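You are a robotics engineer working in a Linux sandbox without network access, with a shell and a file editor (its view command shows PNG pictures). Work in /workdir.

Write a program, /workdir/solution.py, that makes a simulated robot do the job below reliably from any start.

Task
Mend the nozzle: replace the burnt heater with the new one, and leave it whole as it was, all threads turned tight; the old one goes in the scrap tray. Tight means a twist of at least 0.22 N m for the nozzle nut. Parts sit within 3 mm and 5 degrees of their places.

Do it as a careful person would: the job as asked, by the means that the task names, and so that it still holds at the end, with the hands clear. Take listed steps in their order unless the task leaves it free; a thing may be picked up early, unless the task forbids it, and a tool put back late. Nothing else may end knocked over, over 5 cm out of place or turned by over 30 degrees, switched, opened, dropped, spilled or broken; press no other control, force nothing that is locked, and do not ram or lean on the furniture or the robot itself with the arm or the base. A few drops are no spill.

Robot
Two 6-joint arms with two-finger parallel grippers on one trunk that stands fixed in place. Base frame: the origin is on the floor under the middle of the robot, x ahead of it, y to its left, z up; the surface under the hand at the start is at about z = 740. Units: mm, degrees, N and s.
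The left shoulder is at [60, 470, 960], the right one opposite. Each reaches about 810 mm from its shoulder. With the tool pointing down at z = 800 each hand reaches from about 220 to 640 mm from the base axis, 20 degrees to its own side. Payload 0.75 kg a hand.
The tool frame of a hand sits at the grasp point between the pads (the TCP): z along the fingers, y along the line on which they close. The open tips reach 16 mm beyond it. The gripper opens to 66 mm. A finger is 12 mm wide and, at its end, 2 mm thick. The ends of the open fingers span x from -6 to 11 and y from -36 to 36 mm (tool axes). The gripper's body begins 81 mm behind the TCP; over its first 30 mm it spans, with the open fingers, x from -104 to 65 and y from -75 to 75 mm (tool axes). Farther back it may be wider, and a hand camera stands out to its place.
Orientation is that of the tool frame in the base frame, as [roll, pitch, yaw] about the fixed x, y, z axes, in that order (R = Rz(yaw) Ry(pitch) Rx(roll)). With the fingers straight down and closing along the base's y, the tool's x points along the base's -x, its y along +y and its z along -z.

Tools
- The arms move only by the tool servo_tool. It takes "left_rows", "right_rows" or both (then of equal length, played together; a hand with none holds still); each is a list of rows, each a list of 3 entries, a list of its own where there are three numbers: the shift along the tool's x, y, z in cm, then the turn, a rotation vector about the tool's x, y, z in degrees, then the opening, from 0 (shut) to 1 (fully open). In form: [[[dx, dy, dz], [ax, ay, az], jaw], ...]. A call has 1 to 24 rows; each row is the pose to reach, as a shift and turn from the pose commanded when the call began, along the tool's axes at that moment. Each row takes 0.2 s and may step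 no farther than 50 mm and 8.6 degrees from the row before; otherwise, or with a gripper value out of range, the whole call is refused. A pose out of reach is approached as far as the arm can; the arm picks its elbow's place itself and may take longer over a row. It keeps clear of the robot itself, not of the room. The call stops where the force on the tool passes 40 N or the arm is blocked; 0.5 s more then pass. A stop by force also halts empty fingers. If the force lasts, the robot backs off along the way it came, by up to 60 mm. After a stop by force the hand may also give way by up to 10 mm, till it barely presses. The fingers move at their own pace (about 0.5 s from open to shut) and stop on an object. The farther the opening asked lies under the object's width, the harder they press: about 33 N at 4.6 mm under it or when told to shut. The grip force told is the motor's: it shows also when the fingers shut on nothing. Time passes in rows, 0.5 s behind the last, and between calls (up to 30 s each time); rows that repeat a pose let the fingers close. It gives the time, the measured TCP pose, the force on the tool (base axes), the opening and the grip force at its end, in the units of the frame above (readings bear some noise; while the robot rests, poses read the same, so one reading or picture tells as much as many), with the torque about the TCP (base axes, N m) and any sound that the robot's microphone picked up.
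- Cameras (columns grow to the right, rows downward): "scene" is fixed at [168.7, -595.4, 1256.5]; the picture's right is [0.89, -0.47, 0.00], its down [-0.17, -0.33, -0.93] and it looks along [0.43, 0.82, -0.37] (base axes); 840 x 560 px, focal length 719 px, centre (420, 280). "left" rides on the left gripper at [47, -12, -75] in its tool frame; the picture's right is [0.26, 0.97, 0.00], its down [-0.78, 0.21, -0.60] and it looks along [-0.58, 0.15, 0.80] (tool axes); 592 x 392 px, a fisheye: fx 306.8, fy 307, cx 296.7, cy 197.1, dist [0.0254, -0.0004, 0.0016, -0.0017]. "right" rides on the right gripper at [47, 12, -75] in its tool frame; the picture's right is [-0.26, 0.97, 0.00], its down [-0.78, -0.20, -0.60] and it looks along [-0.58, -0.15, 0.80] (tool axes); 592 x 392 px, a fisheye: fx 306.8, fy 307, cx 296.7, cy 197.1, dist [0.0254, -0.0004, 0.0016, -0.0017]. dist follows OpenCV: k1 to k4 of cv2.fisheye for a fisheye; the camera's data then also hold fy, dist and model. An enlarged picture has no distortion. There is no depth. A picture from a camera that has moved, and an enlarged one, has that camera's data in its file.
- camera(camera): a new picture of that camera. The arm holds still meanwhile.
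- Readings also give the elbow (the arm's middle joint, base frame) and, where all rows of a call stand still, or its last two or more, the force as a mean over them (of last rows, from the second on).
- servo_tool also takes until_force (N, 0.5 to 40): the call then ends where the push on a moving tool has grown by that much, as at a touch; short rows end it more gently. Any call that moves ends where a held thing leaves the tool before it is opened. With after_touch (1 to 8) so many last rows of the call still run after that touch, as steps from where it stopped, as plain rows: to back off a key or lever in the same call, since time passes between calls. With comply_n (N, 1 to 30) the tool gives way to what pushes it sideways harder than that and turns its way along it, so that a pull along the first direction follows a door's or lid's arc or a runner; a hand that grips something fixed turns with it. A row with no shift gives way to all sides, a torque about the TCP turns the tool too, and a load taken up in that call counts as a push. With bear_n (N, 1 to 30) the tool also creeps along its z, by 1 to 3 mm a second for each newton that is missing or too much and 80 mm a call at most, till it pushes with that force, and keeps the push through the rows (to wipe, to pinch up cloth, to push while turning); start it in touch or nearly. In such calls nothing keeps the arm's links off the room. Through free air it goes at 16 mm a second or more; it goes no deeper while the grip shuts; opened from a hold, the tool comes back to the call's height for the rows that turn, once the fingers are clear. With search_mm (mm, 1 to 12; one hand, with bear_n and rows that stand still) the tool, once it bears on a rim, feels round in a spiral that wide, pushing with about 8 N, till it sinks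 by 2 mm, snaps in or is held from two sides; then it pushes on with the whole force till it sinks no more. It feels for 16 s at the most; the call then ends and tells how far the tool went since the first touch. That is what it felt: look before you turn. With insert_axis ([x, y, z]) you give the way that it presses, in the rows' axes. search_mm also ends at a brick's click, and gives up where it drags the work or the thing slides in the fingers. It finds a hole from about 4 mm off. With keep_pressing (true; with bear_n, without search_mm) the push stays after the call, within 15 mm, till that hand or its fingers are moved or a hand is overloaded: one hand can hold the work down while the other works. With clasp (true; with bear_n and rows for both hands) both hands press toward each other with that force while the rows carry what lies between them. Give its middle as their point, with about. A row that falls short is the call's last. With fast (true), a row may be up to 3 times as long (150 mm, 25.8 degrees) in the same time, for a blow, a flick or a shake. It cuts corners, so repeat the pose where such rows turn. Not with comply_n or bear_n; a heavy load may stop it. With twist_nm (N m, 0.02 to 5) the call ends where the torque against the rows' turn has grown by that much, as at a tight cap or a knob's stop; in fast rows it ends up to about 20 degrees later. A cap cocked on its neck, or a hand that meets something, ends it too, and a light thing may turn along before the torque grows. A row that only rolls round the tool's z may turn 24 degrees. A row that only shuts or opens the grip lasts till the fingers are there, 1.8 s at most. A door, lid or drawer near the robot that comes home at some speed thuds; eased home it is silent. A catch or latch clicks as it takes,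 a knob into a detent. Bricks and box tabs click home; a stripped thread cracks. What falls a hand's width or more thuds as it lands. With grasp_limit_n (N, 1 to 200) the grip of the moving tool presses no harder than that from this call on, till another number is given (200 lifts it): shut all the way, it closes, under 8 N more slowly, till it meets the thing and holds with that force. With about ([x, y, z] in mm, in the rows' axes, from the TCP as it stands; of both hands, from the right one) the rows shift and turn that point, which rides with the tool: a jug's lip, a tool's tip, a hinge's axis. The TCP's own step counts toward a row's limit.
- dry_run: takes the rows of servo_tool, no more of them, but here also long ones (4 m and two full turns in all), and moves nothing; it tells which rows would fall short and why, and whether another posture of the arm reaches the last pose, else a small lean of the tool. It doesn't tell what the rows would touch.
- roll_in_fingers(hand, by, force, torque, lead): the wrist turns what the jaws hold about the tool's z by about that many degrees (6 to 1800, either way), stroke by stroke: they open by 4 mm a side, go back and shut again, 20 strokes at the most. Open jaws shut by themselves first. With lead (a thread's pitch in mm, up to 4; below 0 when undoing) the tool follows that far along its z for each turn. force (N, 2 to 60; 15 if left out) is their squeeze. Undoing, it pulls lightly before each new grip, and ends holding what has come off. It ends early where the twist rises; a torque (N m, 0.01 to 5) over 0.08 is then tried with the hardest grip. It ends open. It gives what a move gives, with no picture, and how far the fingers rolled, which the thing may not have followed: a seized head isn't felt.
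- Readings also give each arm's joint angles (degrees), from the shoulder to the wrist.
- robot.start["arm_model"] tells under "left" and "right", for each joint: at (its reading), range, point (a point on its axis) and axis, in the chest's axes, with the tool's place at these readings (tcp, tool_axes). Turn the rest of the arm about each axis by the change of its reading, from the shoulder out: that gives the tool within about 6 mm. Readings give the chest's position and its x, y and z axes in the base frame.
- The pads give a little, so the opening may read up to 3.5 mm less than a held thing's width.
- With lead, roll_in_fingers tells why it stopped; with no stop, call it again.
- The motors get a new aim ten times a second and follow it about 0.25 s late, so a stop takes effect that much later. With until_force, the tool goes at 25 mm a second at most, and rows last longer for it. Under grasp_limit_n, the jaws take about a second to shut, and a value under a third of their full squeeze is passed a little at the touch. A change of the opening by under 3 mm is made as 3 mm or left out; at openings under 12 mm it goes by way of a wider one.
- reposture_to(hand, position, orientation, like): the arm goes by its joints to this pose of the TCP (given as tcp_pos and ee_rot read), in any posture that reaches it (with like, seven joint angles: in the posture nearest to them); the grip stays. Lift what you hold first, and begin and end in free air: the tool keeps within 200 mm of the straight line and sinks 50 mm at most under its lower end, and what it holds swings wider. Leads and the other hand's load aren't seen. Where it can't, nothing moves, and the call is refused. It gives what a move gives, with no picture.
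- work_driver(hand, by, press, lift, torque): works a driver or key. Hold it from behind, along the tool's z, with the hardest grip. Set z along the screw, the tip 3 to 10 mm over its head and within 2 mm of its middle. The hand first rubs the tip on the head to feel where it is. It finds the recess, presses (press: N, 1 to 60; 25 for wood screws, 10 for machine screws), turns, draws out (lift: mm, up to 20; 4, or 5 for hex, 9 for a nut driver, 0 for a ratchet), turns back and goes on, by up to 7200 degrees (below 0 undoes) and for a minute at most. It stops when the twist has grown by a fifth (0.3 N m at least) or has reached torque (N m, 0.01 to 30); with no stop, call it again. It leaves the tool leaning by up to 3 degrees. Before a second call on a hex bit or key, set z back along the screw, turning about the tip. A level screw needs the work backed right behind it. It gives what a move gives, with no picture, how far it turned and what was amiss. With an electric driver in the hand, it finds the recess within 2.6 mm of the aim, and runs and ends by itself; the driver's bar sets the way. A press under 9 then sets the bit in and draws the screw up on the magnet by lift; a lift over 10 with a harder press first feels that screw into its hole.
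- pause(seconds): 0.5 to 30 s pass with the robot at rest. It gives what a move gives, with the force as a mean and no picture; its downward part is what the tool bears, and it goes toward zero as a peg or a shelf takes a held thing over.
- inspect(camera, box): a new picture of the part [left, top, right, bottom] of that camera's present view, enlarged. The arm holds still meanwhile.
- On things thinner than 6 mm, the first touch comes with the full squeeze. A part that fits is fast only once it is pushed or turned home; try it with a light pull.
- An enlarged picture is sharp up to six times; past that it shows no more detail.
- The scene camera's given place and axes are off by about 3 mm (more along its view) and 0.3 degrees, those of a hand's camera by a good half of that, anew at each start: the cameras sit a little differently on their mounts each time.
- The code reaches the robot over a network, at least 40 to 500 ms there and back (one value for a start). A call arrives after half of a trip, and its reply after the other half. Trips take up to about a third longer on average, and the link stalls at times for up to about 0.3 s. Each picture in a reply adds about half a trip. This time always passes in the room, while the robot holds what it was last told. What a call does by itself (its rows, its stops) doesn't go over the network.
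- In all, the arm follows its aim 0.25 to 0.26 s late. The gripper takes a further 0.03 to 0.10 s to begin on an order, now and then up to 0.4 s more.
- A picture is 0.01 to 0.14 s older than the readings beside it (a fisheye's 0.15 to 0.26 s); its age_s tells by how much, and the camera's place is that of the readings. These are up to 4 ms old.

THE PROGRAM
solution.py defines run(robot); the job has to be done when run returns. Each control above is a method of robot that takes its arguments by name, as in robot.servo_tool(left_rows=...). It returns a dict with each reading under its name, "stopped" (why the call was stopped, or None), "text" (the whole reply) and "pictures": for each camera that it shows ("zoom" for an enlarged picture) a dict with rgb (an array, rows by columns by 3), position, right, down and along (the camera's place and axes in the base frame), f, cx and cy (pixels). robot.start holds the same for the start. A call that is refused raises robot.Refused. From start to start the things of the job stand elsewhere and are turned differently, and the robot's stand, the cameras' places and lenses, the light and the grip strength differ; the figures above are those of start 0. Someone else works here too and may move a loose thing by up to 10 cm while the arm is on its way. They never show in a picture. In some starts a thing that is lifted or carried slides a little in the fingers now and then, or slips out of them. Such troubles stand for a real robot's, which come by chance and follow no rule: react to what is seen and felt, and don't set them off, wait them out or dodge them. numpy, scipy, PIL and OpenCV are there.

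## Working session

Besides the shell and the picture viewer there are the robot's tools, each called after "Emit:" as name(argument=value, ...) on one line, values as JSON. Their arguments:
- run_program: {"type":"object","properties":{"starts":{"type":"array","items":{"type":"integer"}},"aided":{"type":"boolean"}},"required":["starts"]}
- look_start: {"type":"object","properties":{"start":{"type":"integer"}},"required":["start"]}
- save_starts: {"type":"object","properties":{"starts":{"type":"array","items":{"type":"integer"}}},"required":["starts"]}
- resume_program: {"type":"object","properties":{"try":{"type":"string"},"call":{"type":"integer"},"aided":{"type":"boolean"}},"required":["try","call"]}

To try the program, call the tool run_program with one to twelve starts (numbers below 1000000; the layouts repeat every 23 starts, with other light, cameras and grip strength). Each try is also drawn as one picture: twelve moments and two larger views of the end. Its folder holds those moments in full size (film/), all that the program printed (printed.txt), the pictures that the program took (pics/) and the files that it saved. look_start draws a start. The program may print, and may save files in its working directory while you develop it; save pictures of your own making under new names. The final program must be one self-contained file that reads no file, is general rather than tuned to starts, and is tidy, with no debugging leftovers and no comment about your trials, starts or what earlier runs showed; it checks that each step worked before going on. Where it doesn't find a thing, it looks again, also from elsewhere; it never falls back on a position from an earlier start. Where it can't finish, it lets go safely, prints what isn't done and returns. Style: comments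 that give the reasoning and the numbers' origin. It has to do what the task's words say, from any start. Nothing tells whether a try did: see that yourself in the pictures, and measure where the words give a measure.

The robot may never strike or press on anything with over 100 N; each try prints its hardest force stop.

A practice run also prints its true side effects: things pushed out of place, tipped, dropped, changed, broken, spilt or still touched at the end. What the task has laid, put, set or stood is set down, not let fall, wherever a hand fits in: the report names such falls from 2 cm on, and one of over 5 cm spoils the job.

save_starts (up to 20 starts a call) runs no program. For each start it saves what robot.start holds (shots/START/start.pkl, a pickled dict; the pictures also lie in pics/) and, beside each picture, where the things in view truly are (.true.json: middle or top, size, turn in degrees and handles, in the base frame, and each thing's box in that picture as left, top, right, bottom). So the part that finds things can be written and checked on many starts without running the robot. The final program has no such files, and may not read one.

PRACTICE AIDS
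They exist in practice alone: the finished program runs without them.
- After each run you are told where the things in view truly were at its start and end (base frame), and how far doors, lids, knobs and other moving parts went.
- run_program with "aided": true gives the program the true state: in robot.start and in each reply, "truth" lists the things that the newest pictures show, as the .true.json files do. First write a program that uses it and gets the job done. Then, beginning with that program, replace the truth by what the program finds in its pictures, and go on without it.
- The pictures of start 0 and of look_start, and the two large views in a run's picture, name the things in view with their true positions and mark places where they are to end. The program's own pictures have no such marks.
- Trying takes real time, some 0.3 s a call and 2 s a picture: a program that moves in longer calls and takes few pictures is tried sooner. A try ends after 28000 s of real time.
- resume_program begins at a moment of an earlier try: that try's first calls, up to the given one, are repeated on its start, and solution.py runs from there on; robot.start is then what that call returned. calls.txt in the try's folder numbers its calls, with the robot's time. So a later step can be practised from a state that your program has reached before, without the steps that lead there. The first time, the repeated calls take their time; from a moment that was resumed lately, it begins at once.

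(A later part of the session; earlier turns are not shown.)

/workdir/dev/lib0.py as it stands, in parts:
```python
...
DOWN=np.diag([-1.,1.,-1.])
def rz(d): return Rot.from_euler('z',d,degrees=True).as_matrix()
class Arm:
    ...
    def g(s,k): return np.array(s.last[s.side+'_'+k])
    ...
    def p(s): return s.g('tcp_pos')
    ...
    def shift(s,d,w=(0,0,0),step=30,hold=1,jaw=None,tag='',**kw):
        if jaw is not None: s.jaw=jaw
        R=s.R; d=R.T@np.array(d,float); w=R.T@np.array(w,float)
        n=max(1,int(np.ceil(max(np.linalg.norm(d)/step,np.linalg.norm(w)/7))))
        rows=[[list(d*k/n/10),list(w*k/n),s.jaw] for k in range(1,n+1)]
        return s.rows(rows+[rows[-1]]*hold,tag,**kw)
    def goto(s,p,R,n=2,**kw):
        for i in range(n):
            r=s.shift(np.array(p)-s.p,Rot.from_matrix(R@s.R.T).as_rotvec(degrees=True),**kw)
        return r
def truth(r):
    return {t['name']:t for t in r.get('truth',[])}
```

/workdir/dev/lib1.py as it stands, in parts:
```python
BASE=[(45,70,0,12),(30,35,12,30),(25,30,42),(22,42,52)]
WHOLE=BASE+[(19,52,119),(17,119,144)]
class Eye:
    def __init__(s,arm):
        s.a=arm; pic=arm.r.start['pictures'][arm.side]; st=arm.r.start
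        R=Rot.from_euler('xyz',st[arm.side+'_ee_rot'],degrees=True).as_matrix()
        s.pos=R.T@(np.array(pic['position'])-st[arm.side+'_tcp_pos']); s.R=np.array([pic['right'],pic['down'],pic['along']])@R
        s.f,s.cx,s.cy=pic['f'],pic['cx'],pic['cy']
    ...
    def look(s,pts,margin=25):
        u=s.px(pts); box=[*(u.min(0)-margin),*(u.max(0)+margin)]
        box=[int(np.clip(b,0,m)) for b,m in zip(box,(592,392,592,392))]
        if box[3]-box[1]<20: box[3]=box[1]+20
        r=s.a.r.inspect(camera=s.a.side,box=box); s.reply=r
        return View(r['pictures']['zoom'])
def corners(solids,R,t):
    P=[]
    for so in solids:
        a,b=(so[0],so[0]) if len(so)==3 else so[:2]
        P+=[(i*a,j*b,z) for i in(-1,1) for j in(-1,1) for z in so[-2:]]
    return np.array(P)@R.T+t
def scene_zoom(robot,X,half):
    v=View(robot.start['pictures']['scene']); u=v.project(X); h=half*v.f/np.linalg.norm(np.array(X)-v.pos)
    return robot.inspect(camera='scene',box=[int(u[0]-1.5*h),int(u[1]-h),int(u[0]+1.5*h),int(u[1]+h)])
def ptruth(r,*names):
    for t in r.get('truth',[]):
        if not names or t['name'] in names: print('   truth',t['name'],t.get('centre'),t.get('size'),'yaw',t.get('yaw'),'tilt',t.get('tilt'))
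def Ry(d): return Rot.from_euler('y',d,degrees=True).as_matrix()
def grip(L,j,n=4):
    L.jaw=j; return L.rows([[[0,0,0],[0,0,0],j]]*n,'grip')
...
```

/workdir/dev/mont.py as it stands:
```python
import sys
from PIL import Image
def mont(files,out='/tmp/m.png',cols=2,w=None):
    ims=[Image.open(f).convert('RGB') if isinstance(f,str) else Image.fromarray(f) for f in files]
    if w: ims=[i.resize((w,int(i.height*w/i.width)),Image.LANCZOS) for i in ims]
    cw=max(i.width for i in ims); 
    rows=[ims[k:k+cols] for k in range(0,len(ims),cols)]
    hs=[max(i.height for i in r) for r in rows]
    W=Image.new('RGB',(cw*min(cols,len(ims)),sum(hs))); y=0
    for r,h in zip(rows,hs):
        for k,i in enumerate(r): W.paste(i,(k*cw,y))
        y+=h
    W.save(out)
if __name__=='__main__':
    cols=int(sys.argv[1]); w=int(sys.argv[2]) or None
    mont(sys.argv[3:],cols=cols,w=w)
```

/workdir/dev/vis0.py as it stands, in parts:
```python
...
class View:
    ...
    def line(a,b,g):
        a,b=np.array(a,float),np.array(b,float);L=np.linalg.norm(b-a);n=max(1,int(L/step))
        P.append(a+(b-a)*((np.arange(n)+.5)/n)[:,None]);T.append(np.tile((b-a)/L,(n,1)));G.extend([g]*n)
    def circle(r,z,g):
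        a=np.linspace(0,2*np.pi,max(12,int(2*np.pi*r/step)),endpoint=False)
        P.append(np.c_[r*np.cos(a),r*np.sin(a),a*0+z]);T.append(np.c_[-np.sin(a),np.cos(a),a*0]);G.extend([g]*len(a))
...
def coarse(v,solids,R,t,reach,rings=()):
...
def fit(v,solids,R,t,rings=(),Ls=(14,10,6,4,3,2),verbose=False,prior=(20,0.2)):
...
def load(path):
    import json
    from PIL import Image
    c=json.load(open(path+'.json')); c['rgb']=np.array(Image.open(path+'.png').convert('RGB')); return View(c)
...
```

View /workdir/runs/005_start0/pics/059_zoom.png

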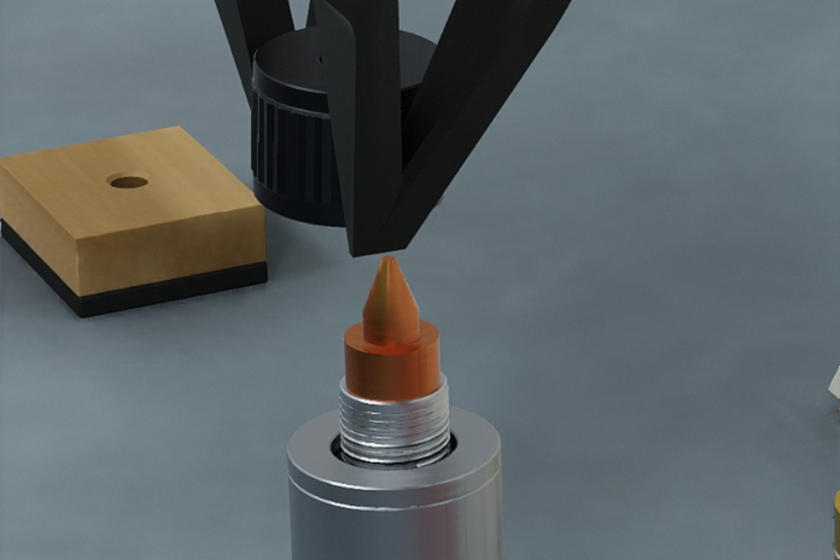

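```bash
cd /workdir; cat > dev/e4.py <<'EOF'
def tool(az,al): return rz(az)@DOWN@Ry(-al)
def azim(p): return np.degrees(np.arctan2(p[1]-470,p[0]-60))
def locate(E,M,R,t,reach=60):
    v=E.look(corners(M,R,t)); R,t,s=coarse(v,M,R,t,reach); R,t,s=fit(v,M,R,t)
    print('fit',s,t,Rot.from_matrix(R).as_rotvec(degrees=True)); return R,t
def run(robot):
    L=Arm(robot,'left'); L.jaw=0
    E=Eye(L)
    R,t=Rot.from_rotvec([-1,.4,3],degrees=True).as_matrix(),np.array([488.3,197.9,739.])
    L.goto([400,330,920],R@DOWN,n=1)
    L.goto([400,330,780],R@DOWN,n=1)
    L.shift([0,0,-50],step=5,until_force=6)
    grip(L,1.0); L.shift([0,0,180])
    T=tool(azim([490,200]),35)
    TOP=[(10,119,131.5),(8.5,131.5,140.5)]
    M=BASE+[(19,52,119)]+TOP
    L.goto(t+R@[0,0,190],R@T); robot.camera(camera='left')
    R,t=locate(E,M,R,t)
    L.goto(t+R@[0,0,150],R@T); R,t=locate(E,M,R,t)
    L.goto(t+R@[0,0,104],R@T); robot.camera(camera='left'); scene_zoom(robot,[490,200,850],80)
    grip(L,0); ptruth(scene_zoom(robot,[490,200,850],80),'cover tube')
    L.shift(R@[0,0,60],step=10); ptruth(scene_zoom(robot,[490,200,870],80),'cover tube','copper tip','burnt heater')
    L.shift(R@[0,0,60],step=10); ptruth(scene_zoom(robot,[490,200,870],100),'cover tube','copper tip','burnt heater')
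    robot.camera(camera='left'); E.look(corners(M,R,t+[0,0,40]))
    T2=tool(azim([450,400]),35)
    L.goto([450,400,960],R@T2,n=1); L.goto([450,400,810],R@T2,n=1)
    L.shift([0,0,-50],step=5,until_force=6); ptruth(robot.camera(camera='scene'))
    grip(L,1.0); L.shift([0,0,180])
    L.goto(t+R@[0,0,190],R@T);L.goto(t+R@[0,0,150],R@T); E.look(corners(M,R,t))
    T=tool(azim([490,200]),50)
    L.goto(t+R@[0,0,150],R@T,n=1);L.goto(t+R@[0,0,100],R@T)
    grip(L,0); ptruth(scene_zoom(robot,[490,200,850],80),'burnt heater')
    L.shift(R@[0,0,120],step=10); ptruth(scene_zoom(robot,[490,200,870],110),'copper tip','burnt heater','insulating ring')
    scene_zoom(robot,[490,200,835],65)
    robot.camera(camera='left')
    T2=tool(azim([540,0]),50)
    L.goto([540,0,950],R@T2,n=1); L.goto([540,0,815],R@T2,n=1)
    L.shift([0,0,-50],step=5,until_force=6)
    grip(L,1.0); L.shift([0,0,180]); ptruth(robot.camera(camera='scene'))
EOF
python3 - <<'EOF'
import re
s=open('/workdir/dev/lib1.py').read()
s=s.replace("s.a=arm; pic=arm.r.start['pictures'][arm.side]; st=arm.r.start","s.a=arm; st=arm.r.camera(camera=arm.side); pic=st['pictures'][arm.side]; st=st if arm.side+'_ee_rot' in st else arm.last")
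s=s.replace("v=View(robot.start['pictures']['scene']);","v=SC.get(0) or SC.setdefault(0,View(robot.camera(camera='scene')['pictures']['scene']));")
s+="SC={}\n"
open('/workdir/dev/lib1.py','w').write(s)
EOF
cat dev/lib0.py dev/vis0.py dev/lib1.py dev/e4.py > solution.py
```

```text
(no output)
```

Emit:
resume_program(try="005_start0", call=46, aided=true)

```text
start 0: the program ran to its end; ended at 132 s after 52 calls; force stops 0; side effects: none; picture: runs/006_start0/film.png
truly, at the start (base frame, mm): insulating ring middle [490.0, 200.0, 787.0], turned -90.0 degrees; new heater middle [617.0, 241.0, 771.0], turned 145.0 degrees; cover tube middle [490.0, 200.0, 825.0], turned -90.0 degrees; copper tip middle [490.0, 200.0, 877.0], turned -90.0 degrees; nozzle nut middle [490.0, 200.0, 872.0], turned -90.0 degrees; scrap top [560.0, -40.0, 744.0], turned -90.0 degrees; geared core middle [360.0, 580.0, 780.0], turned -81.0 degrees; scrap tray middle [560.0, -40.0, 757.0], turned -90.0 degrees; tip holder middle [570.0, 570.0, 751.0], turned -90.0 degrees
truly, at the end (base frame, mm): insulating ring middle [490.0, 200.0, 787.0], turned -90.0 degrees; new heater middle [617.0, 241.0, 771.0], turned 145.0 degrees; cover tube middle [461.0, 394.0, 773.0], turned -139.0 degrees; copper tip middle [490.0, 200.0, 877.0], turned -90.0 degrees; nozzle nut middle [409.0, 320.0, 753.0], turned -65.0 degrees; burnt heater middle [543.0, -10.0, 775.0], turned -88.0 degrees; scrap top [560.0, -40.0, 744.0], turned -90.0 degrees; scrap tray middle [560.0, -40.0, 757.0], turned -90.0 degrees; leaflet middle [772.0, 193.0, 873.0], turned -92.0 degrees
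  0.8] T [ 0.11  0.12 -0.01] op 66.0 gf 0.1 stop None []
 t 113.4 p [490.4 203.7 876.8] rot [-176.2   48.5  153.9] F [ 3.4 -2.5 -1.3] T [0.03 0.08 0.01] op 66.0 gf 0.1 stop None []
 t 114.6 p [491.9 199.7 854.2] rot [-176.8   51.3  153.5] F [ 1.5 -0.5  1.7] T [ 0.03  0.15 -0.01] op 66.0 gf 0.0 stop None []
 t 115.6 p [488.4 200.7 837.5] rot [-176.9   49.7  152.8] F [-1.8  0.3  0.9] T [-0.01  0.02  0.02] op 66.0 gf 0.2 stop None []
grip t 117.3 p [491.3 205.3 837.2] rot [-177.    49.7  153.4] F [-0.5  2.5  3.2] T [ 0.14 -0.09  0.04] op 29.0 gf 32.6 stop None []
   truth burnt heater [490.0, 200.0, 823.0] [30.0, 30.0, 62.0] yaw -68.0 tilt 0
 t 120.9 p [487.7 209.  933.9] rot [-176.9   47.3  153. ] F [-0.9  1.5 -5.1] T [-0.08 -0.1   0.03] op 29.0 gf 32.7 stop None []
   truth insulating ring [490.0, 200.0, 787.0] [44.0, 44.0, 10.0] yaw -90.0 tilt 0
   truth copper tip [490.0, 200.0, 877.0] [17.0, 17.0, 36.0] yaw -90.0 tilt 0
   truth burnt heater [488.0, 205.0, 920.0] [30.0, 30.0, 62.0] yaw -76.0 tilt 2
 t 123.7 p [542.5   1.9 969.8] rot [-177.5   51.6  140.7] F [-5.9  4.7 -1.7] T [-0.06 -0.05 -0.03] op 29.0 gf 33.1 stop None []
 t 125.7 p [542.8  -3.2 821.1] rot [-177.    50.9  141. ] F [ 1.7 -2.8 -0.2] T [0.11 0.09 0.02] op 29.0 gf 32.9 stop None []
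 t 127.8 p [541.2  -1.9 790.4] rot [-176.7   50.4  141.3] F [ 0.4 -0.1  1.4] T [-0.01  0.   -0.01] op 29.0 gf 33.3 stop stopped in row 7 (left hand): the force on the tool changed by as much as was asked; the commanded pose now lies on the row's line, as far along as the tool got []
grip t 129.4 p [540.7  -1.9 790. ] rot [-176.7   50.1  141.4] F [-1.1  3.5  0.6] T [-0.1  -0.06 -0.04] op 66.0 gf 0.1 stop None []
 t 131.6 p [536.9  -1.  947.8] rot [-177.    48.4  141. ] F [-0.5  0.2 -2.2] T [-0.05 -0.03  0.  ] op 66.0 gf 0.1 stop None []
   truth insulating ring [490.0, 200.0, 787.0] [44.0, 44.0, 10.0] yaw -90.0 tilt 0
   truth new heater [617.0, 241.0, 771.0] [30.0, 30.0, 62.0] yaw 145.0 tilt 0
   truth cover tube [461.0, 394.0, 773.0] [38.0, 38.0, 67.0] yaw -139.0 tilt 0
   truth copper tip [490.0, 200.0, 877.0] [17.0, 17.0, 36.0] yaw -90.0 tilt 0
   truth nozzle nut [409.0, 320.0, 753.0] [34.0, 34.0, 25.0] yaw -65.0 tilt 0
   truth burnt heater [543.0, -10.0, 775.0] [30.0, 30.0, 62.0] yaw -88.0 tilt 0
   truth scrap None [154.0, 114.0] yaw -90.0 tilt None
   truth scrap tray [560.0, -40.0, 757.0] [160.0, 120.0, 35.0] yaw -90.0 tilt 0
   truth leaflet [772.0, 193.0, 873.0] [420.0, 193.0, 265.0] yaw -92.0 tilt 0
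```

```bash
cd /workdir; d=$(ls -d runs/* | tail -1); head -26 $d/printed.txt | cut -c1-200; ls $d/pics/*.png; tail -3 $d/calls.txt
```

```text
 t 72.6 p [404.2 330.4 925.6] rot [-178.3    0.3 -177.7] F [ 4.1 -2.2 -0.9] T [ 0.11  0.09 -0.06] op 33.0 gf 33.4 stop None []
 t 74.4 p [405.6 328.  791.3] rot [-178.1    1.3 -177.1] F [1.6 0.4 0.4] T [ 0.08  0.09 -0.03] op 33.0 gf 33.6 stop None []
 t 76.9 p [405.6 327.8 757.2] rot [-178.     1.3 -176.9] F [-2.1  0.8  5.1] T [ 0.12 -0.07 -0.01] op 33.3 gf 33.1 stop stopped in row 10 (left hand): the force on the tool changed by as much as was as
grip t 78.5 p [405.4 325.3 757.7] rot [-177.8    1.3 -176.9] F [ 0.5 -2.4  1.8] T [0.04 0.01 0.03] op 65.7 gf 0.1 stop None []
 t 80.5 p [401.  327.8 928.1] rot [-178.5   -0.1 -176.8] F [-0.6  0.  -3. ] T [-0.06 -0.09  0.  ] op 66.0 gf 0.1 stop None []
 t 82.7 p [490.6 202.4 943.9] rot [-179.5   36.2  151.1] F [-3.8  2.9  0.4] T [ 0.09  0.09 -0.03] op 66.0 gf 0.1 stop None []
 t 83.7 p [492.4 199.1 931.7] rot [-178.8   35.8  151.7] F [-0.9 -0.3  1. ] T [ 0.11  0.07 -0.02] op 66.0 gf 0.0 stop None []
fit 0.44961253371103854 [487.38 195.87 739.01] [-1.98  1.04  2.92]
 t 85.2 p [490.9 197.6 891.1] rot [-177.2   35.5  152. ] F [ 0.6 -1.5  2.4] T [0.12 0.12 0.  ] op 66.0 gf 0.1 stop None []
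 t 86.2 p [490.1 201.2 888.2] rot [-177.2   35.1  152.3] F [1.3 0.  1.6] T [0.05 0.09 0.  ] op 66.0 gf 0.0 stop None []
fit 0.46923776356708985 [488.38 198.42 739.14] [-1.78  1.19  3.08]
 t 87.6 p [489.8 203.1 842.3] rot [-177.3   34.6  152.6] F [ 1.1 -0.9  2. ] T [ 0.09  0.13 -0.05] op 66.0 gf 0.2 stop None []
 t 88.6 p [490.5 203.  842.2] rot [-177.3   35.   152.7] F [ 1.4 -1.1  1.8] T [0.03 0.08 0.01] op 66.0 gf 0.0 stop None []
grip t 90.6 p [490.4 203.2 841.8] rot [-177.3   35.   152.6] F [-1.6  0.9  4.5] T [0.06 0.07 0.06] op 37.6 gf 33.9 stop None []
   truth cover tube [489.0, 199.0, 826.0] [38.0, 38.0, 67.0] yaw -156.0 tilt 0
 t 93.0 p [487.5 205.5 880.9] rot [-177.5   32.9  152.3] F [ 4.3 -3.7 -6.6] T [-0.11 -0.21  0.01] op 37.6 gf 32.5 stop None []
   truth cover tube [488.0, 202.0, 865.0] [38.0, 38.0, 67.0] yaw -159.0 tilt 6
   truth copper tip [490.0, 200.0, 877.0] [17.0, 17.0, 36.0] yaw -91.0 tilt 0
   truth burnt heater [490.0, 200.0, 823.0] [30.0, 30.0, 62.0] yaw -68.0 tilt 0
 t 95.3 p [486.8 210.  936.5] rot [-177.6   32.1  152.4] F [ 0.3  0.6 -4.4] T [-0.06 -0.08  0.  ] op 37.6 gf 32.6 stop None []
   truth cover tube [487.0, 208.0, 921.0] [38.0, 38.0, 67.0] yaw -159.0 tilt 7
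   truth copper tip [490.0, 200.0, 877.0] [17.0, 17.0, 36.0] yaw -91.0 tilt 0
   truth burnt heater [490.0, 200.0, 823.0] [30.0, 30.0, 62.0] yaw -69.0 tilt 0
 t 97.9 p [453.8 398.3 966.5] rot [-176.2   35.   175.1] F [ 3.7 -1.9 -1.7] T [ 0.02 -0.08 -0.03] op 37.6 gf 32.2 stop None []
 t 99.9 p [453.4 399.4 821.6] rot [-177.5   35.7  174.2] F [ 0.1 -0.8  0.2] T [ 0.05  0.1  -0.02] op 37.6 gf 32.2 stop None []
 t 102.4 p [456.2 399.3 791.6] rot [-177.5   36.5  174.6] F [1.9 0.  0.9] T [-0.06 -0.17 -0.05] op 37.3 gf 31.9 stop stopped in row 9 (left hand): the force on the tool changed by as much as was asked
runs/006_start0/pics/060_left.png
runs/006_start0/pics/070_left.png
runs/006_start0/pics/071_zoom.png
runs/006_start0/pics/074_zoom.png
runs/006_start0/pics/078_left.png
runs/006_start0/pics/079_scene.png
runs/006_start0/pics/080_zoom.png
runs/006_start0/pics/082_zoom.png
runs/006_start0/pics/084_zoom.png
runs/006_start0/pics/087_zoom.png
runs/006_start0/pics/088_left.png
runs/006_start0/pics/089_zoom.png
runs/006_start0/pics/094_scene.png
runs/006_start0/pics/102_zoom.png
runs/006_start0/pics/108_zoom.png
runs/006_start0/pics/111_zoom.png
runs/006_start0/pics/112_zoom.png
runs/006_start0/pics/113_left.png
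runs/006_start0/pics/120_scene.png
96 129.4 s servo_tool
97 131.6 s servo_tool
98 131.6 s camera
```

```bash
cd /workdir/runs/006_start0/pics; python3 /workdir/dev/mont.py 3 560 070_left.png 078_left.png 088_left.png 084_zoom.png 112_zoom.png 113_left.png 074_zoom.png 089_zoom.png 102_zoom.png
```

```text
(no output)
```

View /tmp/m.png

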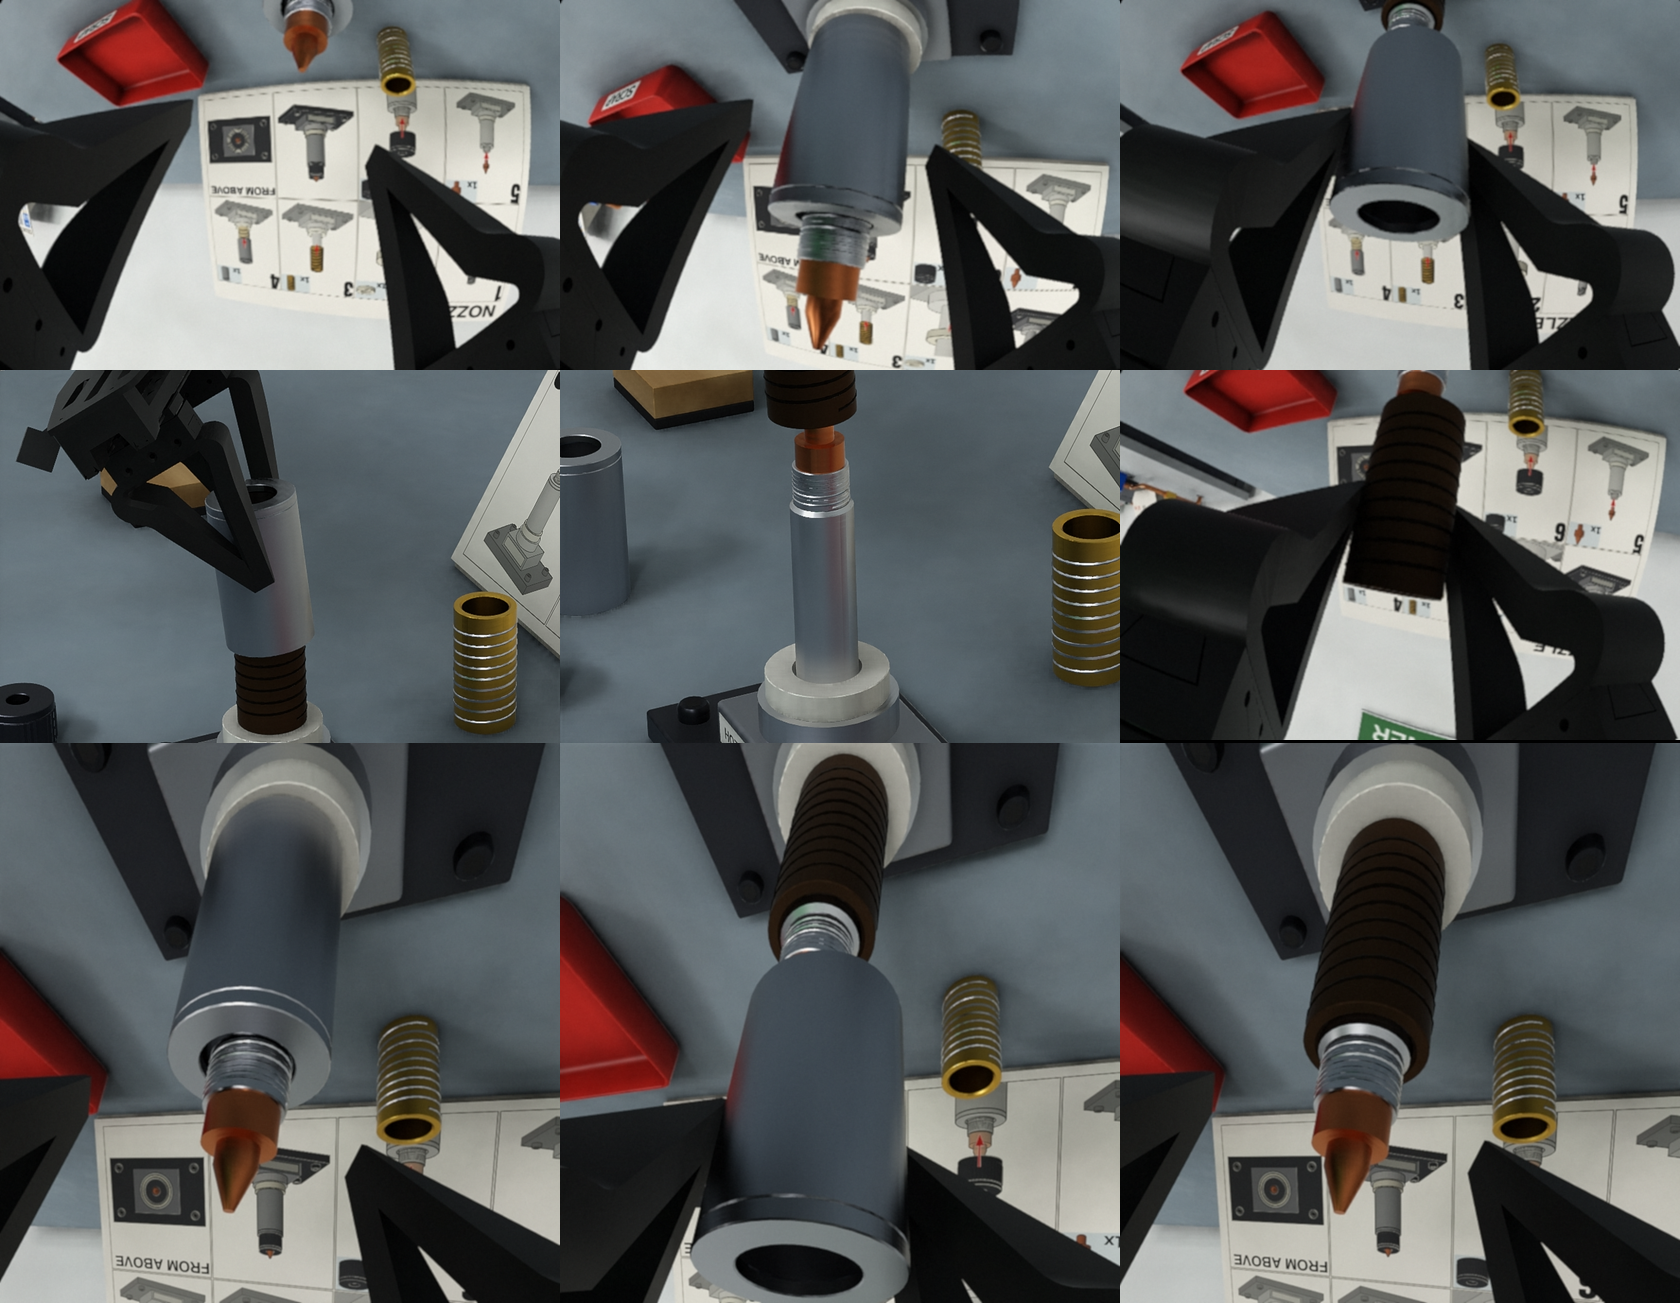

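```bash
cd /workdir; cat > dev/e5.py <<'EOF'
def tool(az,al): return rz(az)@DOWN@Ry(-al)
def run(robot):
    side='left' if truth(robot.start)['cover tube']['centre'][1]>0 else 'right'
    c=np.array(truth(robot.start)['cover tube']['centre']); sy=470 if side=='left' else -470
    L=Arm(robot,side); E=Eye(L); rng=np.random.default_rng(1)
    C=[L.p.copy(),DOWN.copy()]; log=[]
    def rec(r,kind): log.append(dict(kind=kind,cp=C[0].copy(),cR=C[1].copy(),p=L.p,R=L.R,q=L.g('joint angles'),F=L.g('ft_force'),T=L.g('torque'),t=r['clock'],stop=r['stopped']))
    def cmd(p,R,hold=2):
        d=C[1].T@(p-C[0]); w=Rot.from_matrix(C[1].T@R).as_rotvec(degrees=True)
        n=max(1,int(np.ceil(max(np.linalg.norm(d)/20,np.linalg.norm(w)/6))))
        rows=[[list(d*k/n/10),list(w*k/n),1.0] for k in range(1,n+1)]
        r=robot.servo_tool(**{side+'_rows':rows+[rows[-1]]*hold}); L.last=r; C[:]=[p.copy(),R.copy()]; rec(r,'move')
    R,t=np.eye(3),np.array([c[0],c[1],740.]); az=np.degrees(np.arctan2(c[1]-sy,c[0]-60))
    if side=='right':
        robot.servo_tool(left_rows=[[[0,2*k,0],[0,0,0],1] for k in range(1,10)])
    rec(robot.start,'start')
    for al,z,back in ((0,180,0),(20,185,40)):
        base=t+[0,0,z]-back*rz(az)[:,0]; T=tool(az,al); cmd(base,T)
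        for k in range(40):
            if k%4==0: p=base+rng.uniform(-1,1,3)*[15,15,15]; Q=Rot.from_rotvec(rng.uniform(-2,2,3),degrees=True).as_matrix()@T
            else: p=C[0]+rng.uniform(-1,1,3)*[4,4,4]; Q=C[1]
            cmd(p,Q)
            if k%5==0: r=robot.pause(seconds=1.5); L.last=r; rec(r,'pause')
            if k%2==0:
                v=E.look(corners(WHOLE,R,t)); R,t2,s=coarse(v,WHOLE,R,t,60); R,t2,s=fit(v,WHOLE,R,t2)
                log[-1].update(fR=R,ft=t2,fs=s)
    pickle.dump((log,robot.start['arm_model'],side),open('log.pkl','wb'))
EOF
cat dev/lib0.py dev/vis0.py dev/lib1.py dev/e5.py > solution.py
```

```text
(no output)
```

Emit:
run_program(starts=[0,7,5], aided=true)

```text
start 0: the program ran to its end; ended at 144 s after 139 calls; force stops 0; side effects: none; picture: runs/007_start0/film.png
truly, at the start (base frame, mm): insulating ring middle [490.0, 200.0, 787.0], turned -90.0 degrees; new heater middle [617.0, 241.0, 771.0], turned 145.0 degrees; cover tube middle [490.0, 200.0, 825.0], turned -90.0 degrees; copper tip middle [490.0, 200.0, 877.0], turned -90.0 degrees; nozzle nut middle [490.0, 200.0, 872.0], turned -90.0 degrees; scrap top [560.0, -40.0, 744.0], turned -90.0 degrees; geared core middle [360.0, 580.0, 780.0], turned -81.0 degrees; scrap tray middle [560.0, -40.0, 757.0], turned -90.0 degrees; tip holder middle [570.0, 570.0, 751.0], turned -90.0 degrees
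truly, at the end (base frame, mm): insulating ring middle [490.0, 200.0, 787.0], turned -90.0 degrees; new heater middle [617.0, 241.0, 771.0], turned 145.0 degrees; cover tube middle [490.0, 200.0, 825.0], turned -90.0 degrees; copper tip middle [490.0, 200.0, 877.0], turned -90.0 degrees; nozzle nut middle [490.0, 200.0, 872.0], turned -90.0 degrees; scrap top [560.0, -40.0, 744.0], turned -90.0 degrees; leaflet middle [772.0, 193.0, 873.0], turned -92.0 degrees; scrap tray middle [560.0, -40.0, 757.0], turned -90.0 degrees; geared core middle [360.0, 580.0, 780.0], turned -81.0 degrees; tip holder middle [570.0, 570.0, 751.0], turned -90.0 degrees

start 7: the program ran to its end; ended at 171 s after 140 calls; force stops 0; side effects: none; picture: runs/007_start7/film.png
truly, at the start (base frame, mm): insulating ring middle [490.0, -150.0, 787.0], turned -90.0 degrees; new heater middle [529.0, 98.0, 771.0], turned 47.0 degrees; cover tube middle [490.0, -150.0, 825.0], turned -90.0 degrees; copper tip middle [490.0, -150.0, 877.0], turned -90.0 degrees; nozzle nut middle [490.0, -150.0, 872.0], turned -90.0 degrees; scrap top [560.0, -390.0, 744.0], turned -90.0 degrees; geared core middle [360.0, 230.0, 780.0], turned -81.0 degrees; scrap tray middle [560.0, -390.0, 757.0], turned -90.0 degrees
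truly, at the end (base frame, mm): insulating ring middle [490.0, -150.0, 787.0], turned -90.0 degrees; new heater middle [529.0, 98.0, 771.0], turned 47.0 degrees; cover tube middle [490.0, -150.0, 825.0], turned -90.0 degrees; copper tip middle [490.0, -150.0, 877.0], turned -90.0 degrees; nozzle nut middle [490.0, -150.0, 872.0], turned -90.0 degrees; scrap top [560.0, -390.0, 744.0], turned -90.0 degrees; geared core middle [360.0, 230.0, 780.0], turned -81.0 degrees; scrap tray middle [560.0, -390.0, 757.0], turned -90.0 degrees; leaflet middle [761.0, -37.0, 873.0], turned -77.0 degrees; tip holder middle [570.0, 220.0, 751.0], turned -90.0 degrees

start 5: the program ran to its end; ended at 145 s after 139 calls; force stops 0; side effects: none; picture: runs/007_start5/film.png
truly, at the start (base frame, mm): insulating ring middle [490.0, 100.0, 787.0], turned -90.0 degrees; new heater middle [456.0, 222.0, 771.0], turned 58.0 degrees; cover tube middle [490.0, 100.0, 825.0], turned -90.0 degrees; copper tip middle [490.0, 100.0, 877.0], turned -90.0 degrees; nozzle nut middle [490.0, 100.0, 872.0], turned -90.0 degrees; scrap top [560.0, -140.0, 744.0], turned -90.0 degrees; scrap tray middle [560.0, -140.0, 757.0], turned -90.0 degrees
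truly, at the end (base frame, mm): insulating ring middle [490.0, 100.0, 787.0], turned -90.0 degrees; new heater middle [456.0, 222.0, 771.0], turned 58.0 degrees; cover tube middle [490.0, 100.0, 825.0], turned -90.0 degrees; copper tip middle [490.0, 100.0, 877.0], turned -90.0 degrees; nozzle nut middle [490.0, 100.0, 872.0], turned -90.0 degrees; scrap top [560.0, -140.0, 744.0], turned -90.0 degrees; scrap tray middle [560.0, -140.0, 757.0], turned -90.0 degrees; geared core middle [360.0, 480.0, 780.0], turned -81.0 degrees; tip holder middle [570.0, 470.0, 751.0], turned -90.0 degrees; leaflet middle [888.0, 79.0, 873.0], turned -92.0 degrees
```

```bash
cd /workdir; ls -d runs/*; ls runs/007*
```

```text
runs/002_start0
runs/003_start0
runs/004_start0
runs/005_start0
runs/006_start0
runs/007_start0
runs/007_start5
runs/007_start7
runs/007_start0:
calls.txt
film
film.png
log.pkl
pics
printed.txt
solution.py

runs/007_start5:
calls.txt
film
film.png
log.pkl
pics
printed.txt
solution.py

runs/007_start7:
calls.txt
film
film.png
log.pkl
pics
printed.txt
solution.py
```

```bash
cd /workdir; cat > dev/kin.py <<'EOF'
UP,FORE,HAND=305.8,300.0,200.0
def ik(p,R,sy):
    w=p-HAND*R[:,2]-[60,sy,960]
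    az=np.arctan2(w[1],w[0]); r=np.hypot(w[0],w[1]); d=np.hypot(r,w[2])
    bend=np.arccos(np.clip((d*d-UP**2-FORE**2)/(2*UP*FORE),-1,1))
    sh=np.arctan2(r,w[2])-np.arctan2(FORE*np.sin(bend),UP+FORE*np.cos(bend))
    M=(Rot.from_euler('ZY',[az,sh+bend]).as_matrix()).T@R
    return np.r_[az,sh,bend,np.arctan2(M[1,2],M[0,2]),np.arccos(M[2,2]),np.arctan2(M[2,1],-M[2,0])]
def fk(q,sy):
    R=np.eye(3); p=np.array([60.,sy,960]); ax=[]; pt=[]
    for a,k,l in zip(q,'zyyzyz',(0,UP,FORE,0,HAND,0)):
        ax.append(R[:,'xyz'.index(k)]); pt.append(p); R=R@Rot.from_euler(k,a).as_matrix(); p=p+l*R[:,2]
    ax,pt=np.array(ax),np.array(pt)
    return p,R,np.r_[np.cross(ax,p-pt).T,ax.T]
EOF
cat > /tmp/a.py <<'EOF'
exec(open('dev/lib0.py').read());exec(open('dev/kin.py').read())
import cv2
for s in (0,7,5):
    log,am,side=pickle.load(open(f'runs/007_start{s}/log.pkl','rb')); sy=470 if side=='left' else -470
    print('start',s)
    for i,e in enumerate(log):
        q=ik(e['p'],e['R'],sy); qc=ik(e['cp'],e['cR'],sy); p,R,J=fk(q,sy)
        e['qq']=np.degrees(q); e['lag']=np.degrees(qc-q); e['tau']=J.T@np.r_[e['F']/1000,e['T']]
        if s==0 and i<30: print(e['kind'][0],e['qq'],'lag',e['lag'],'tau',e['tau'], np.abs(p-e['p']).max().round(2))
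    print(log[5]['q'],log[5]['qq'])
    W=np.full((6*130,1500,3),255,np.uint8)
    for j in range(6):
        lag=np.array([e['lag'][j] for e in log]); tau=np.array([e['tau'][j] for e in log]); dq=np.diff([e['qq'][j] for e in log],prepend=0)
        for i in range(len(log)):
            col=(255,0,0) if dq[i]>.08 else (0,0,255) if dq[i]<-.08 else (0,0,0)
            cv2.circle(W,(10+i*9,int(j*130+65-lag[i]*35)),3,col,-1)
            cv2.circle(W,(int(1250+lag[i]*100),int(j*130+65-tau[i]/np.abs(tau).max()*55)),2,col,-1)
        cv2.line(W,(0,j*130+65),(1500,j*130+65),(150,150,150)); cv2.putText(W,f'taumax {np.abs(tau).max():.2f}',(950,j*130+20),0,.5,(0,0,0))
        print(j,'lag pct',np.percentile(lag,[5,50,95]),'tau',np.percentile(tau,[5,50,95]),'slope',np.polyfit(lag,tau,1),np.corrcoef(lag,tau)[0,1].round(2))
    cv2.imwrite(f'/tmp/l{s}.png',W)
EOF
python3 /tmp/a.py
```

```text
start 0
s [-22.78  12.57  79.97   0.14  88.17 -22.78] lag [ 0.08 -0.47  0.57 -0.14 -0.81  0.08] tau [-0.19  0.24  0.2  -0.08  0.02 -0.01] 0.0
m [-32.14  44.26  57.39   0.2   79.26  -0.48] lag [ 0.01  0.04 -0.37 -0.2  -0.57  0.48] tau [0.3  0.38 1.92 0.12 1.46 0.01] 0.0
m [-31.7   44.15  59.86   1.75  77.08   0.11] lag [ 0.14 -0.57  0.51  0.23 -0.73  0.29] tau [-0.25 -1.   -1.37 -0.04 -0.57  0.03] 0.0
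p [-31.68  44.18  59.91   1.76  77.1    0.13] lag [ 0.12 -0.6   0.46  0.22 -0.75  0.27] tau [-0.04 -0.24 -0.56 -0.03 -0.27 -0.02] 0.0
m [-31.6   44.23  59.61   1.75  77.25   0.22] lag [ 0.12 -0.12 -0.24  0.22 -0.44  0.28] tau [-0.31  0.64  1.72 -0.16  1.04  0.02] 0.0
m [-31.58  44.17  60.23   1.76  76.99   0.23] lag [ 0.07 -0.97  0.66  0.22 -0.78  0.22] tau [-0.3  -0.59 -1.21 -0.14 -0.64 -0.03] 0.0
m [-31.42  44.16  61.37   1.78  76.36   0.36] lag [ 0.06 -1.36  0.53  0.21 -0.75  0.21] tau [ 0.09 -0.29 -1.25  0.03 -0.79  0.02] 0.0
m [-32.96  44.12  58.32   0.02  76.86  -1.67] lag [-0.1   0.25 -0.84 -0.5  -0.15 -0.17] tau [-0.01  0.98  2.1   0.03  1.27  0.01] 0.0
m [-33.07  44.22  57.62  -0.19  77.75  -1.73] lag [-0.12 -0.33 -0.07 -0.28 -0.64 -0.24] tau [ 0.36  0.65  1.74  0.22  1.08 -0.02] 0.0
p [-33.06  44.21  57.57  -0.29  77.72  -1.69] lag [-0.13 -0.32 -0.01 -0.18 -0.61 -0.27] tau [0.18 0.45 1.19 0.14 0.7  0.01] 0.0
m [-32.96  44.39  56.75  -0.29  78.16  -1.6 ] lag [ 0.17 -0.05 -0.03 -0.2  -0.66  0.04] tau [ 0.01  0.75  2.    0.06  1.25 -0.04] 0.0
m [-32.98  44.39  56.5   -0.29  78.51  -1.52] lag [-0.17 -0.21 -0.23 -0.18 -0.4  -0.42] tau [-0.29  0.67  1.61 -0.04  0.98  0.02] 0.0
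m [-33.31  46.44  52.82   0.82  82.49  -3.02] lag [-0.13 -0.01 -0.21 -0.15 -0.53 -0.07] tau [0.38 0.17 1.81 0.12 1.43 0.02] 0.0
m [-33.52  46.5   52.99   0.81  82.35  -3.22] lag [-0.13 -0.8   0.94 -0.14 -0.99 -0.07] tau [ 0.16 -0.56 -1.14 -0.   -0.62 -0.02] 0.0
m [-33.69  46.4   54.37   0.85  82.09  -3.41] lag [-0.06 -1.61  0.6  -0.18 -0.85 -0.  ] tau [ 0.2  -1.07 -2.03  0.07 -1.18 -0.02] 0.0
p [-33.71  46.36  54.42   0.84  82.07  -3.42] lag [-0.05 -1.57  0.55 -0.18 -0.83  0.01] tau [-0.21 -0.45 -1.45 -0.1  -1.01  0.03] 0.0
m [-33.77  46.36  54.17   0.84  82.42  -3.47] lag [-0.12 -1.29 -0.22 -0.18 -0.45 -0.06] tau [ 0.62  0.79  1.09  0.18  0.45 -0.01] 0.0
m [-31.53  46.28  55.04  -1.62  81.18   0.12] lag [ 0.18 -2.02  0.59 -0.27 -0.71  0.25] tau [-0.44  0.35 -0.62 -0.16 -0.77 -0.05] 0.0
m [-31.5   46.25  54.28  -1.62  81.87   0.13] lag [ 0.05 -1.34 -0.23 -0.27 -0.48  0.1 ] tau [0.05 1.3  1.49 0.09 0.56 0.03] 0.0
m [-31.67  46.32  53.82  -1.63  82.46  -0.06] lag [-0.24 -1.59 -0.01 -0.27 -0.66 -0.18] tau [-0.09  1.    1.14  0.02  0.4   0.04] 0.0
m [-31.56  46.27  53.3   -1.72  82.73   0.05] lag [ 0.11 -1.33  0.19 -0.17 -0.81  0.16] tau [ 0.32  0.59  1.02  0.15  0.54 -0.02] 0.0
p [-31.56  46.26  53.17  -1.72  82.77   0.06] lag [ 0.11 -1.33  0.32 -0.17 -0.85  0.16] tau [-0.28  1.11  1.05 -0.08  0.3   0.  ] 0.0
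m [-33.74  46.22  53.17  -0.04  83.11  -0.84] lag [-0.19 -0.31  0.21  0.03 -0.8  -0.1 ] tau [-0.29 -0.32 -0.11 -0.13  0.15 -0.03] 0.0
m [-33.77  46.21  53.5   -0.04  83.08  -0.87] lag [-0.2  -0.97  0.56  0.03 -0.79 -0.11] tau [-0.05 -0.33 -1.34 -0.06 -0.93  0.03] 0.0
m [-33.83  46.2   52.84  -0.04  83.26  -0.93] lag [-0.17  0.12 -0.61  0.03 -0.21 -0.07] tau [-0.26  0.88  1.9  -0.15  1.15 -0.02] 0.0
m [-33.84  46.8   51.46  -0.03  83.83  -0.94] lag [-0.02  0.2  -0.57  0.03 -0.13  0.07] tau [0.11 0.87 1.95 0.03 1.25 0.01] 0.0
m [-32.82  44.36  57.32   0.33  82.73  -0.96] lag [ 0.22 -2.29  1.09 -0.07 -1.2  -0.2 ] tau [ 0.05 -0.45 -1.74  0.01 -1.14 -0.01] 0.0
p [-32.84  44.29  57.43   0.43  82.69  -0.99] lag [ 0.24 -2.21  0.98 -0.17 -1.17 -0.17] tau [-0.42 -0.22 -1.39 -0.22 -1.03 -0.02] 0.0
m [-32.68  43.72  58.66   0.44  82.03  -0.94] lag [ 0.17 -2.17  1.08 -0.17 -1.31 -0.14] tau [-0.22 -0.63 -2.33 -0.09 -1.55  0.01] 0.0
m [-32.7   43.66  57.79   0.44  82.47  -1.06] lag [ 0.01 -1.33  0.12 -0.18 -0.7  -0.19] tau [ 0.15  1.37  1.42  0.02  0.43 -0.01] 0.0
[31.6 33.   0.  71.4 -1.8 77.1 -0.3] [-31.58  44.17  60.23   1.76  76.99   0.23]
0 lag pct [-0.2   0.05  0.32] tau [-0.53 -0.05  0.38] slope [-0.51 -0.02] -0.33
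1 lag pct [-2.03 -0.97  0.36] tau [-0.63  0.23  1.14] slope [0.09 0.3 ] 0.14
2 lag pct [-0.6   0.21  0.95] tau [-1.74  0.15  1.95] slope [-2.52  0.51] -0.87
3 lag pct [-0.55 -0.18  0.21] tau [-0.2  -0.01  0.14] slope [-0.06 -0.03] -0.13
4 lag pct [-1.23 -0.73 -0.25] tau [-1.12  0.02  1.25] slope [0.78 0.61] 0.27
5 lag pct [-0.29  0.08  0.63] tau [-0.05 -0.    0.04] slope [ 0. -0.] 0.01
start 7
[37.4 41.   0.  56.1  1.  81.6  0.7] [37.39 52.29 44.83  0.99 81.66  0.75]
0 lag pct [-0.18  0.02  0.21] tau [-0.46 -0.05  0.32] slope [ 0.07 -0.06] 0.03
1 lag pct [-2.37 -0.77  0.37] tau [-0.75  0.17  0.99] slope [0.1  0.22] 0.17
2 lag pct [-0.44  0.12  0.71] tau [-1.88 -0.31  1.91] slope [-2.93  0.28] -0.87
3 lag pct [-0.2   0.05  0.41] tau [-0.17 -0.02  0.11] slope [-0.09 -0.01] -0.21
4 lag pct [-0.93 -0.53 -0.2 ] tau [-1.5  -0.12  1.48] slope [1.79 0.91] 0.42
5 lag pct [-0.27  0.07  0.35] tau [-0.04 -0.    0.03] slope [-0.02 -0.  ] -0.16
start 5
[40.2 48.9  0.  45.4 -1.6 89.  -0.9] [-40.21  60.08  34.13   1.55  88.97   0.86]
0 lag pct [-0.22  0.02  0.22] tau [-0.4  -0.02  0.36] slope [-0.51 -0.01] -0.31
1 lag pct [-2.23 -0.91  0.42] tau [-1.12  0.28  1.38] slope [0.37 0.58] 0.45
2 lag pct [-1.07 -0.05  0.96] tau [-2.15  0.    1.93] slope [-0.49 -0.02] -0.25
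3 lag pct [-0.41  0.02  0.32] tau [-0.13  0.    0.12] slope [0.03 0.  ] 0.08
4 lag pct [-1.11 -0.67  0.04] tau [-1.94  0.02  1.76] slope [-0.17 -0.16] -0.06
5 lag pct [-0.58 -0.13  0.45] tau [-0.03  0.    0.04] slope [-0.    0.01] -0.0
```

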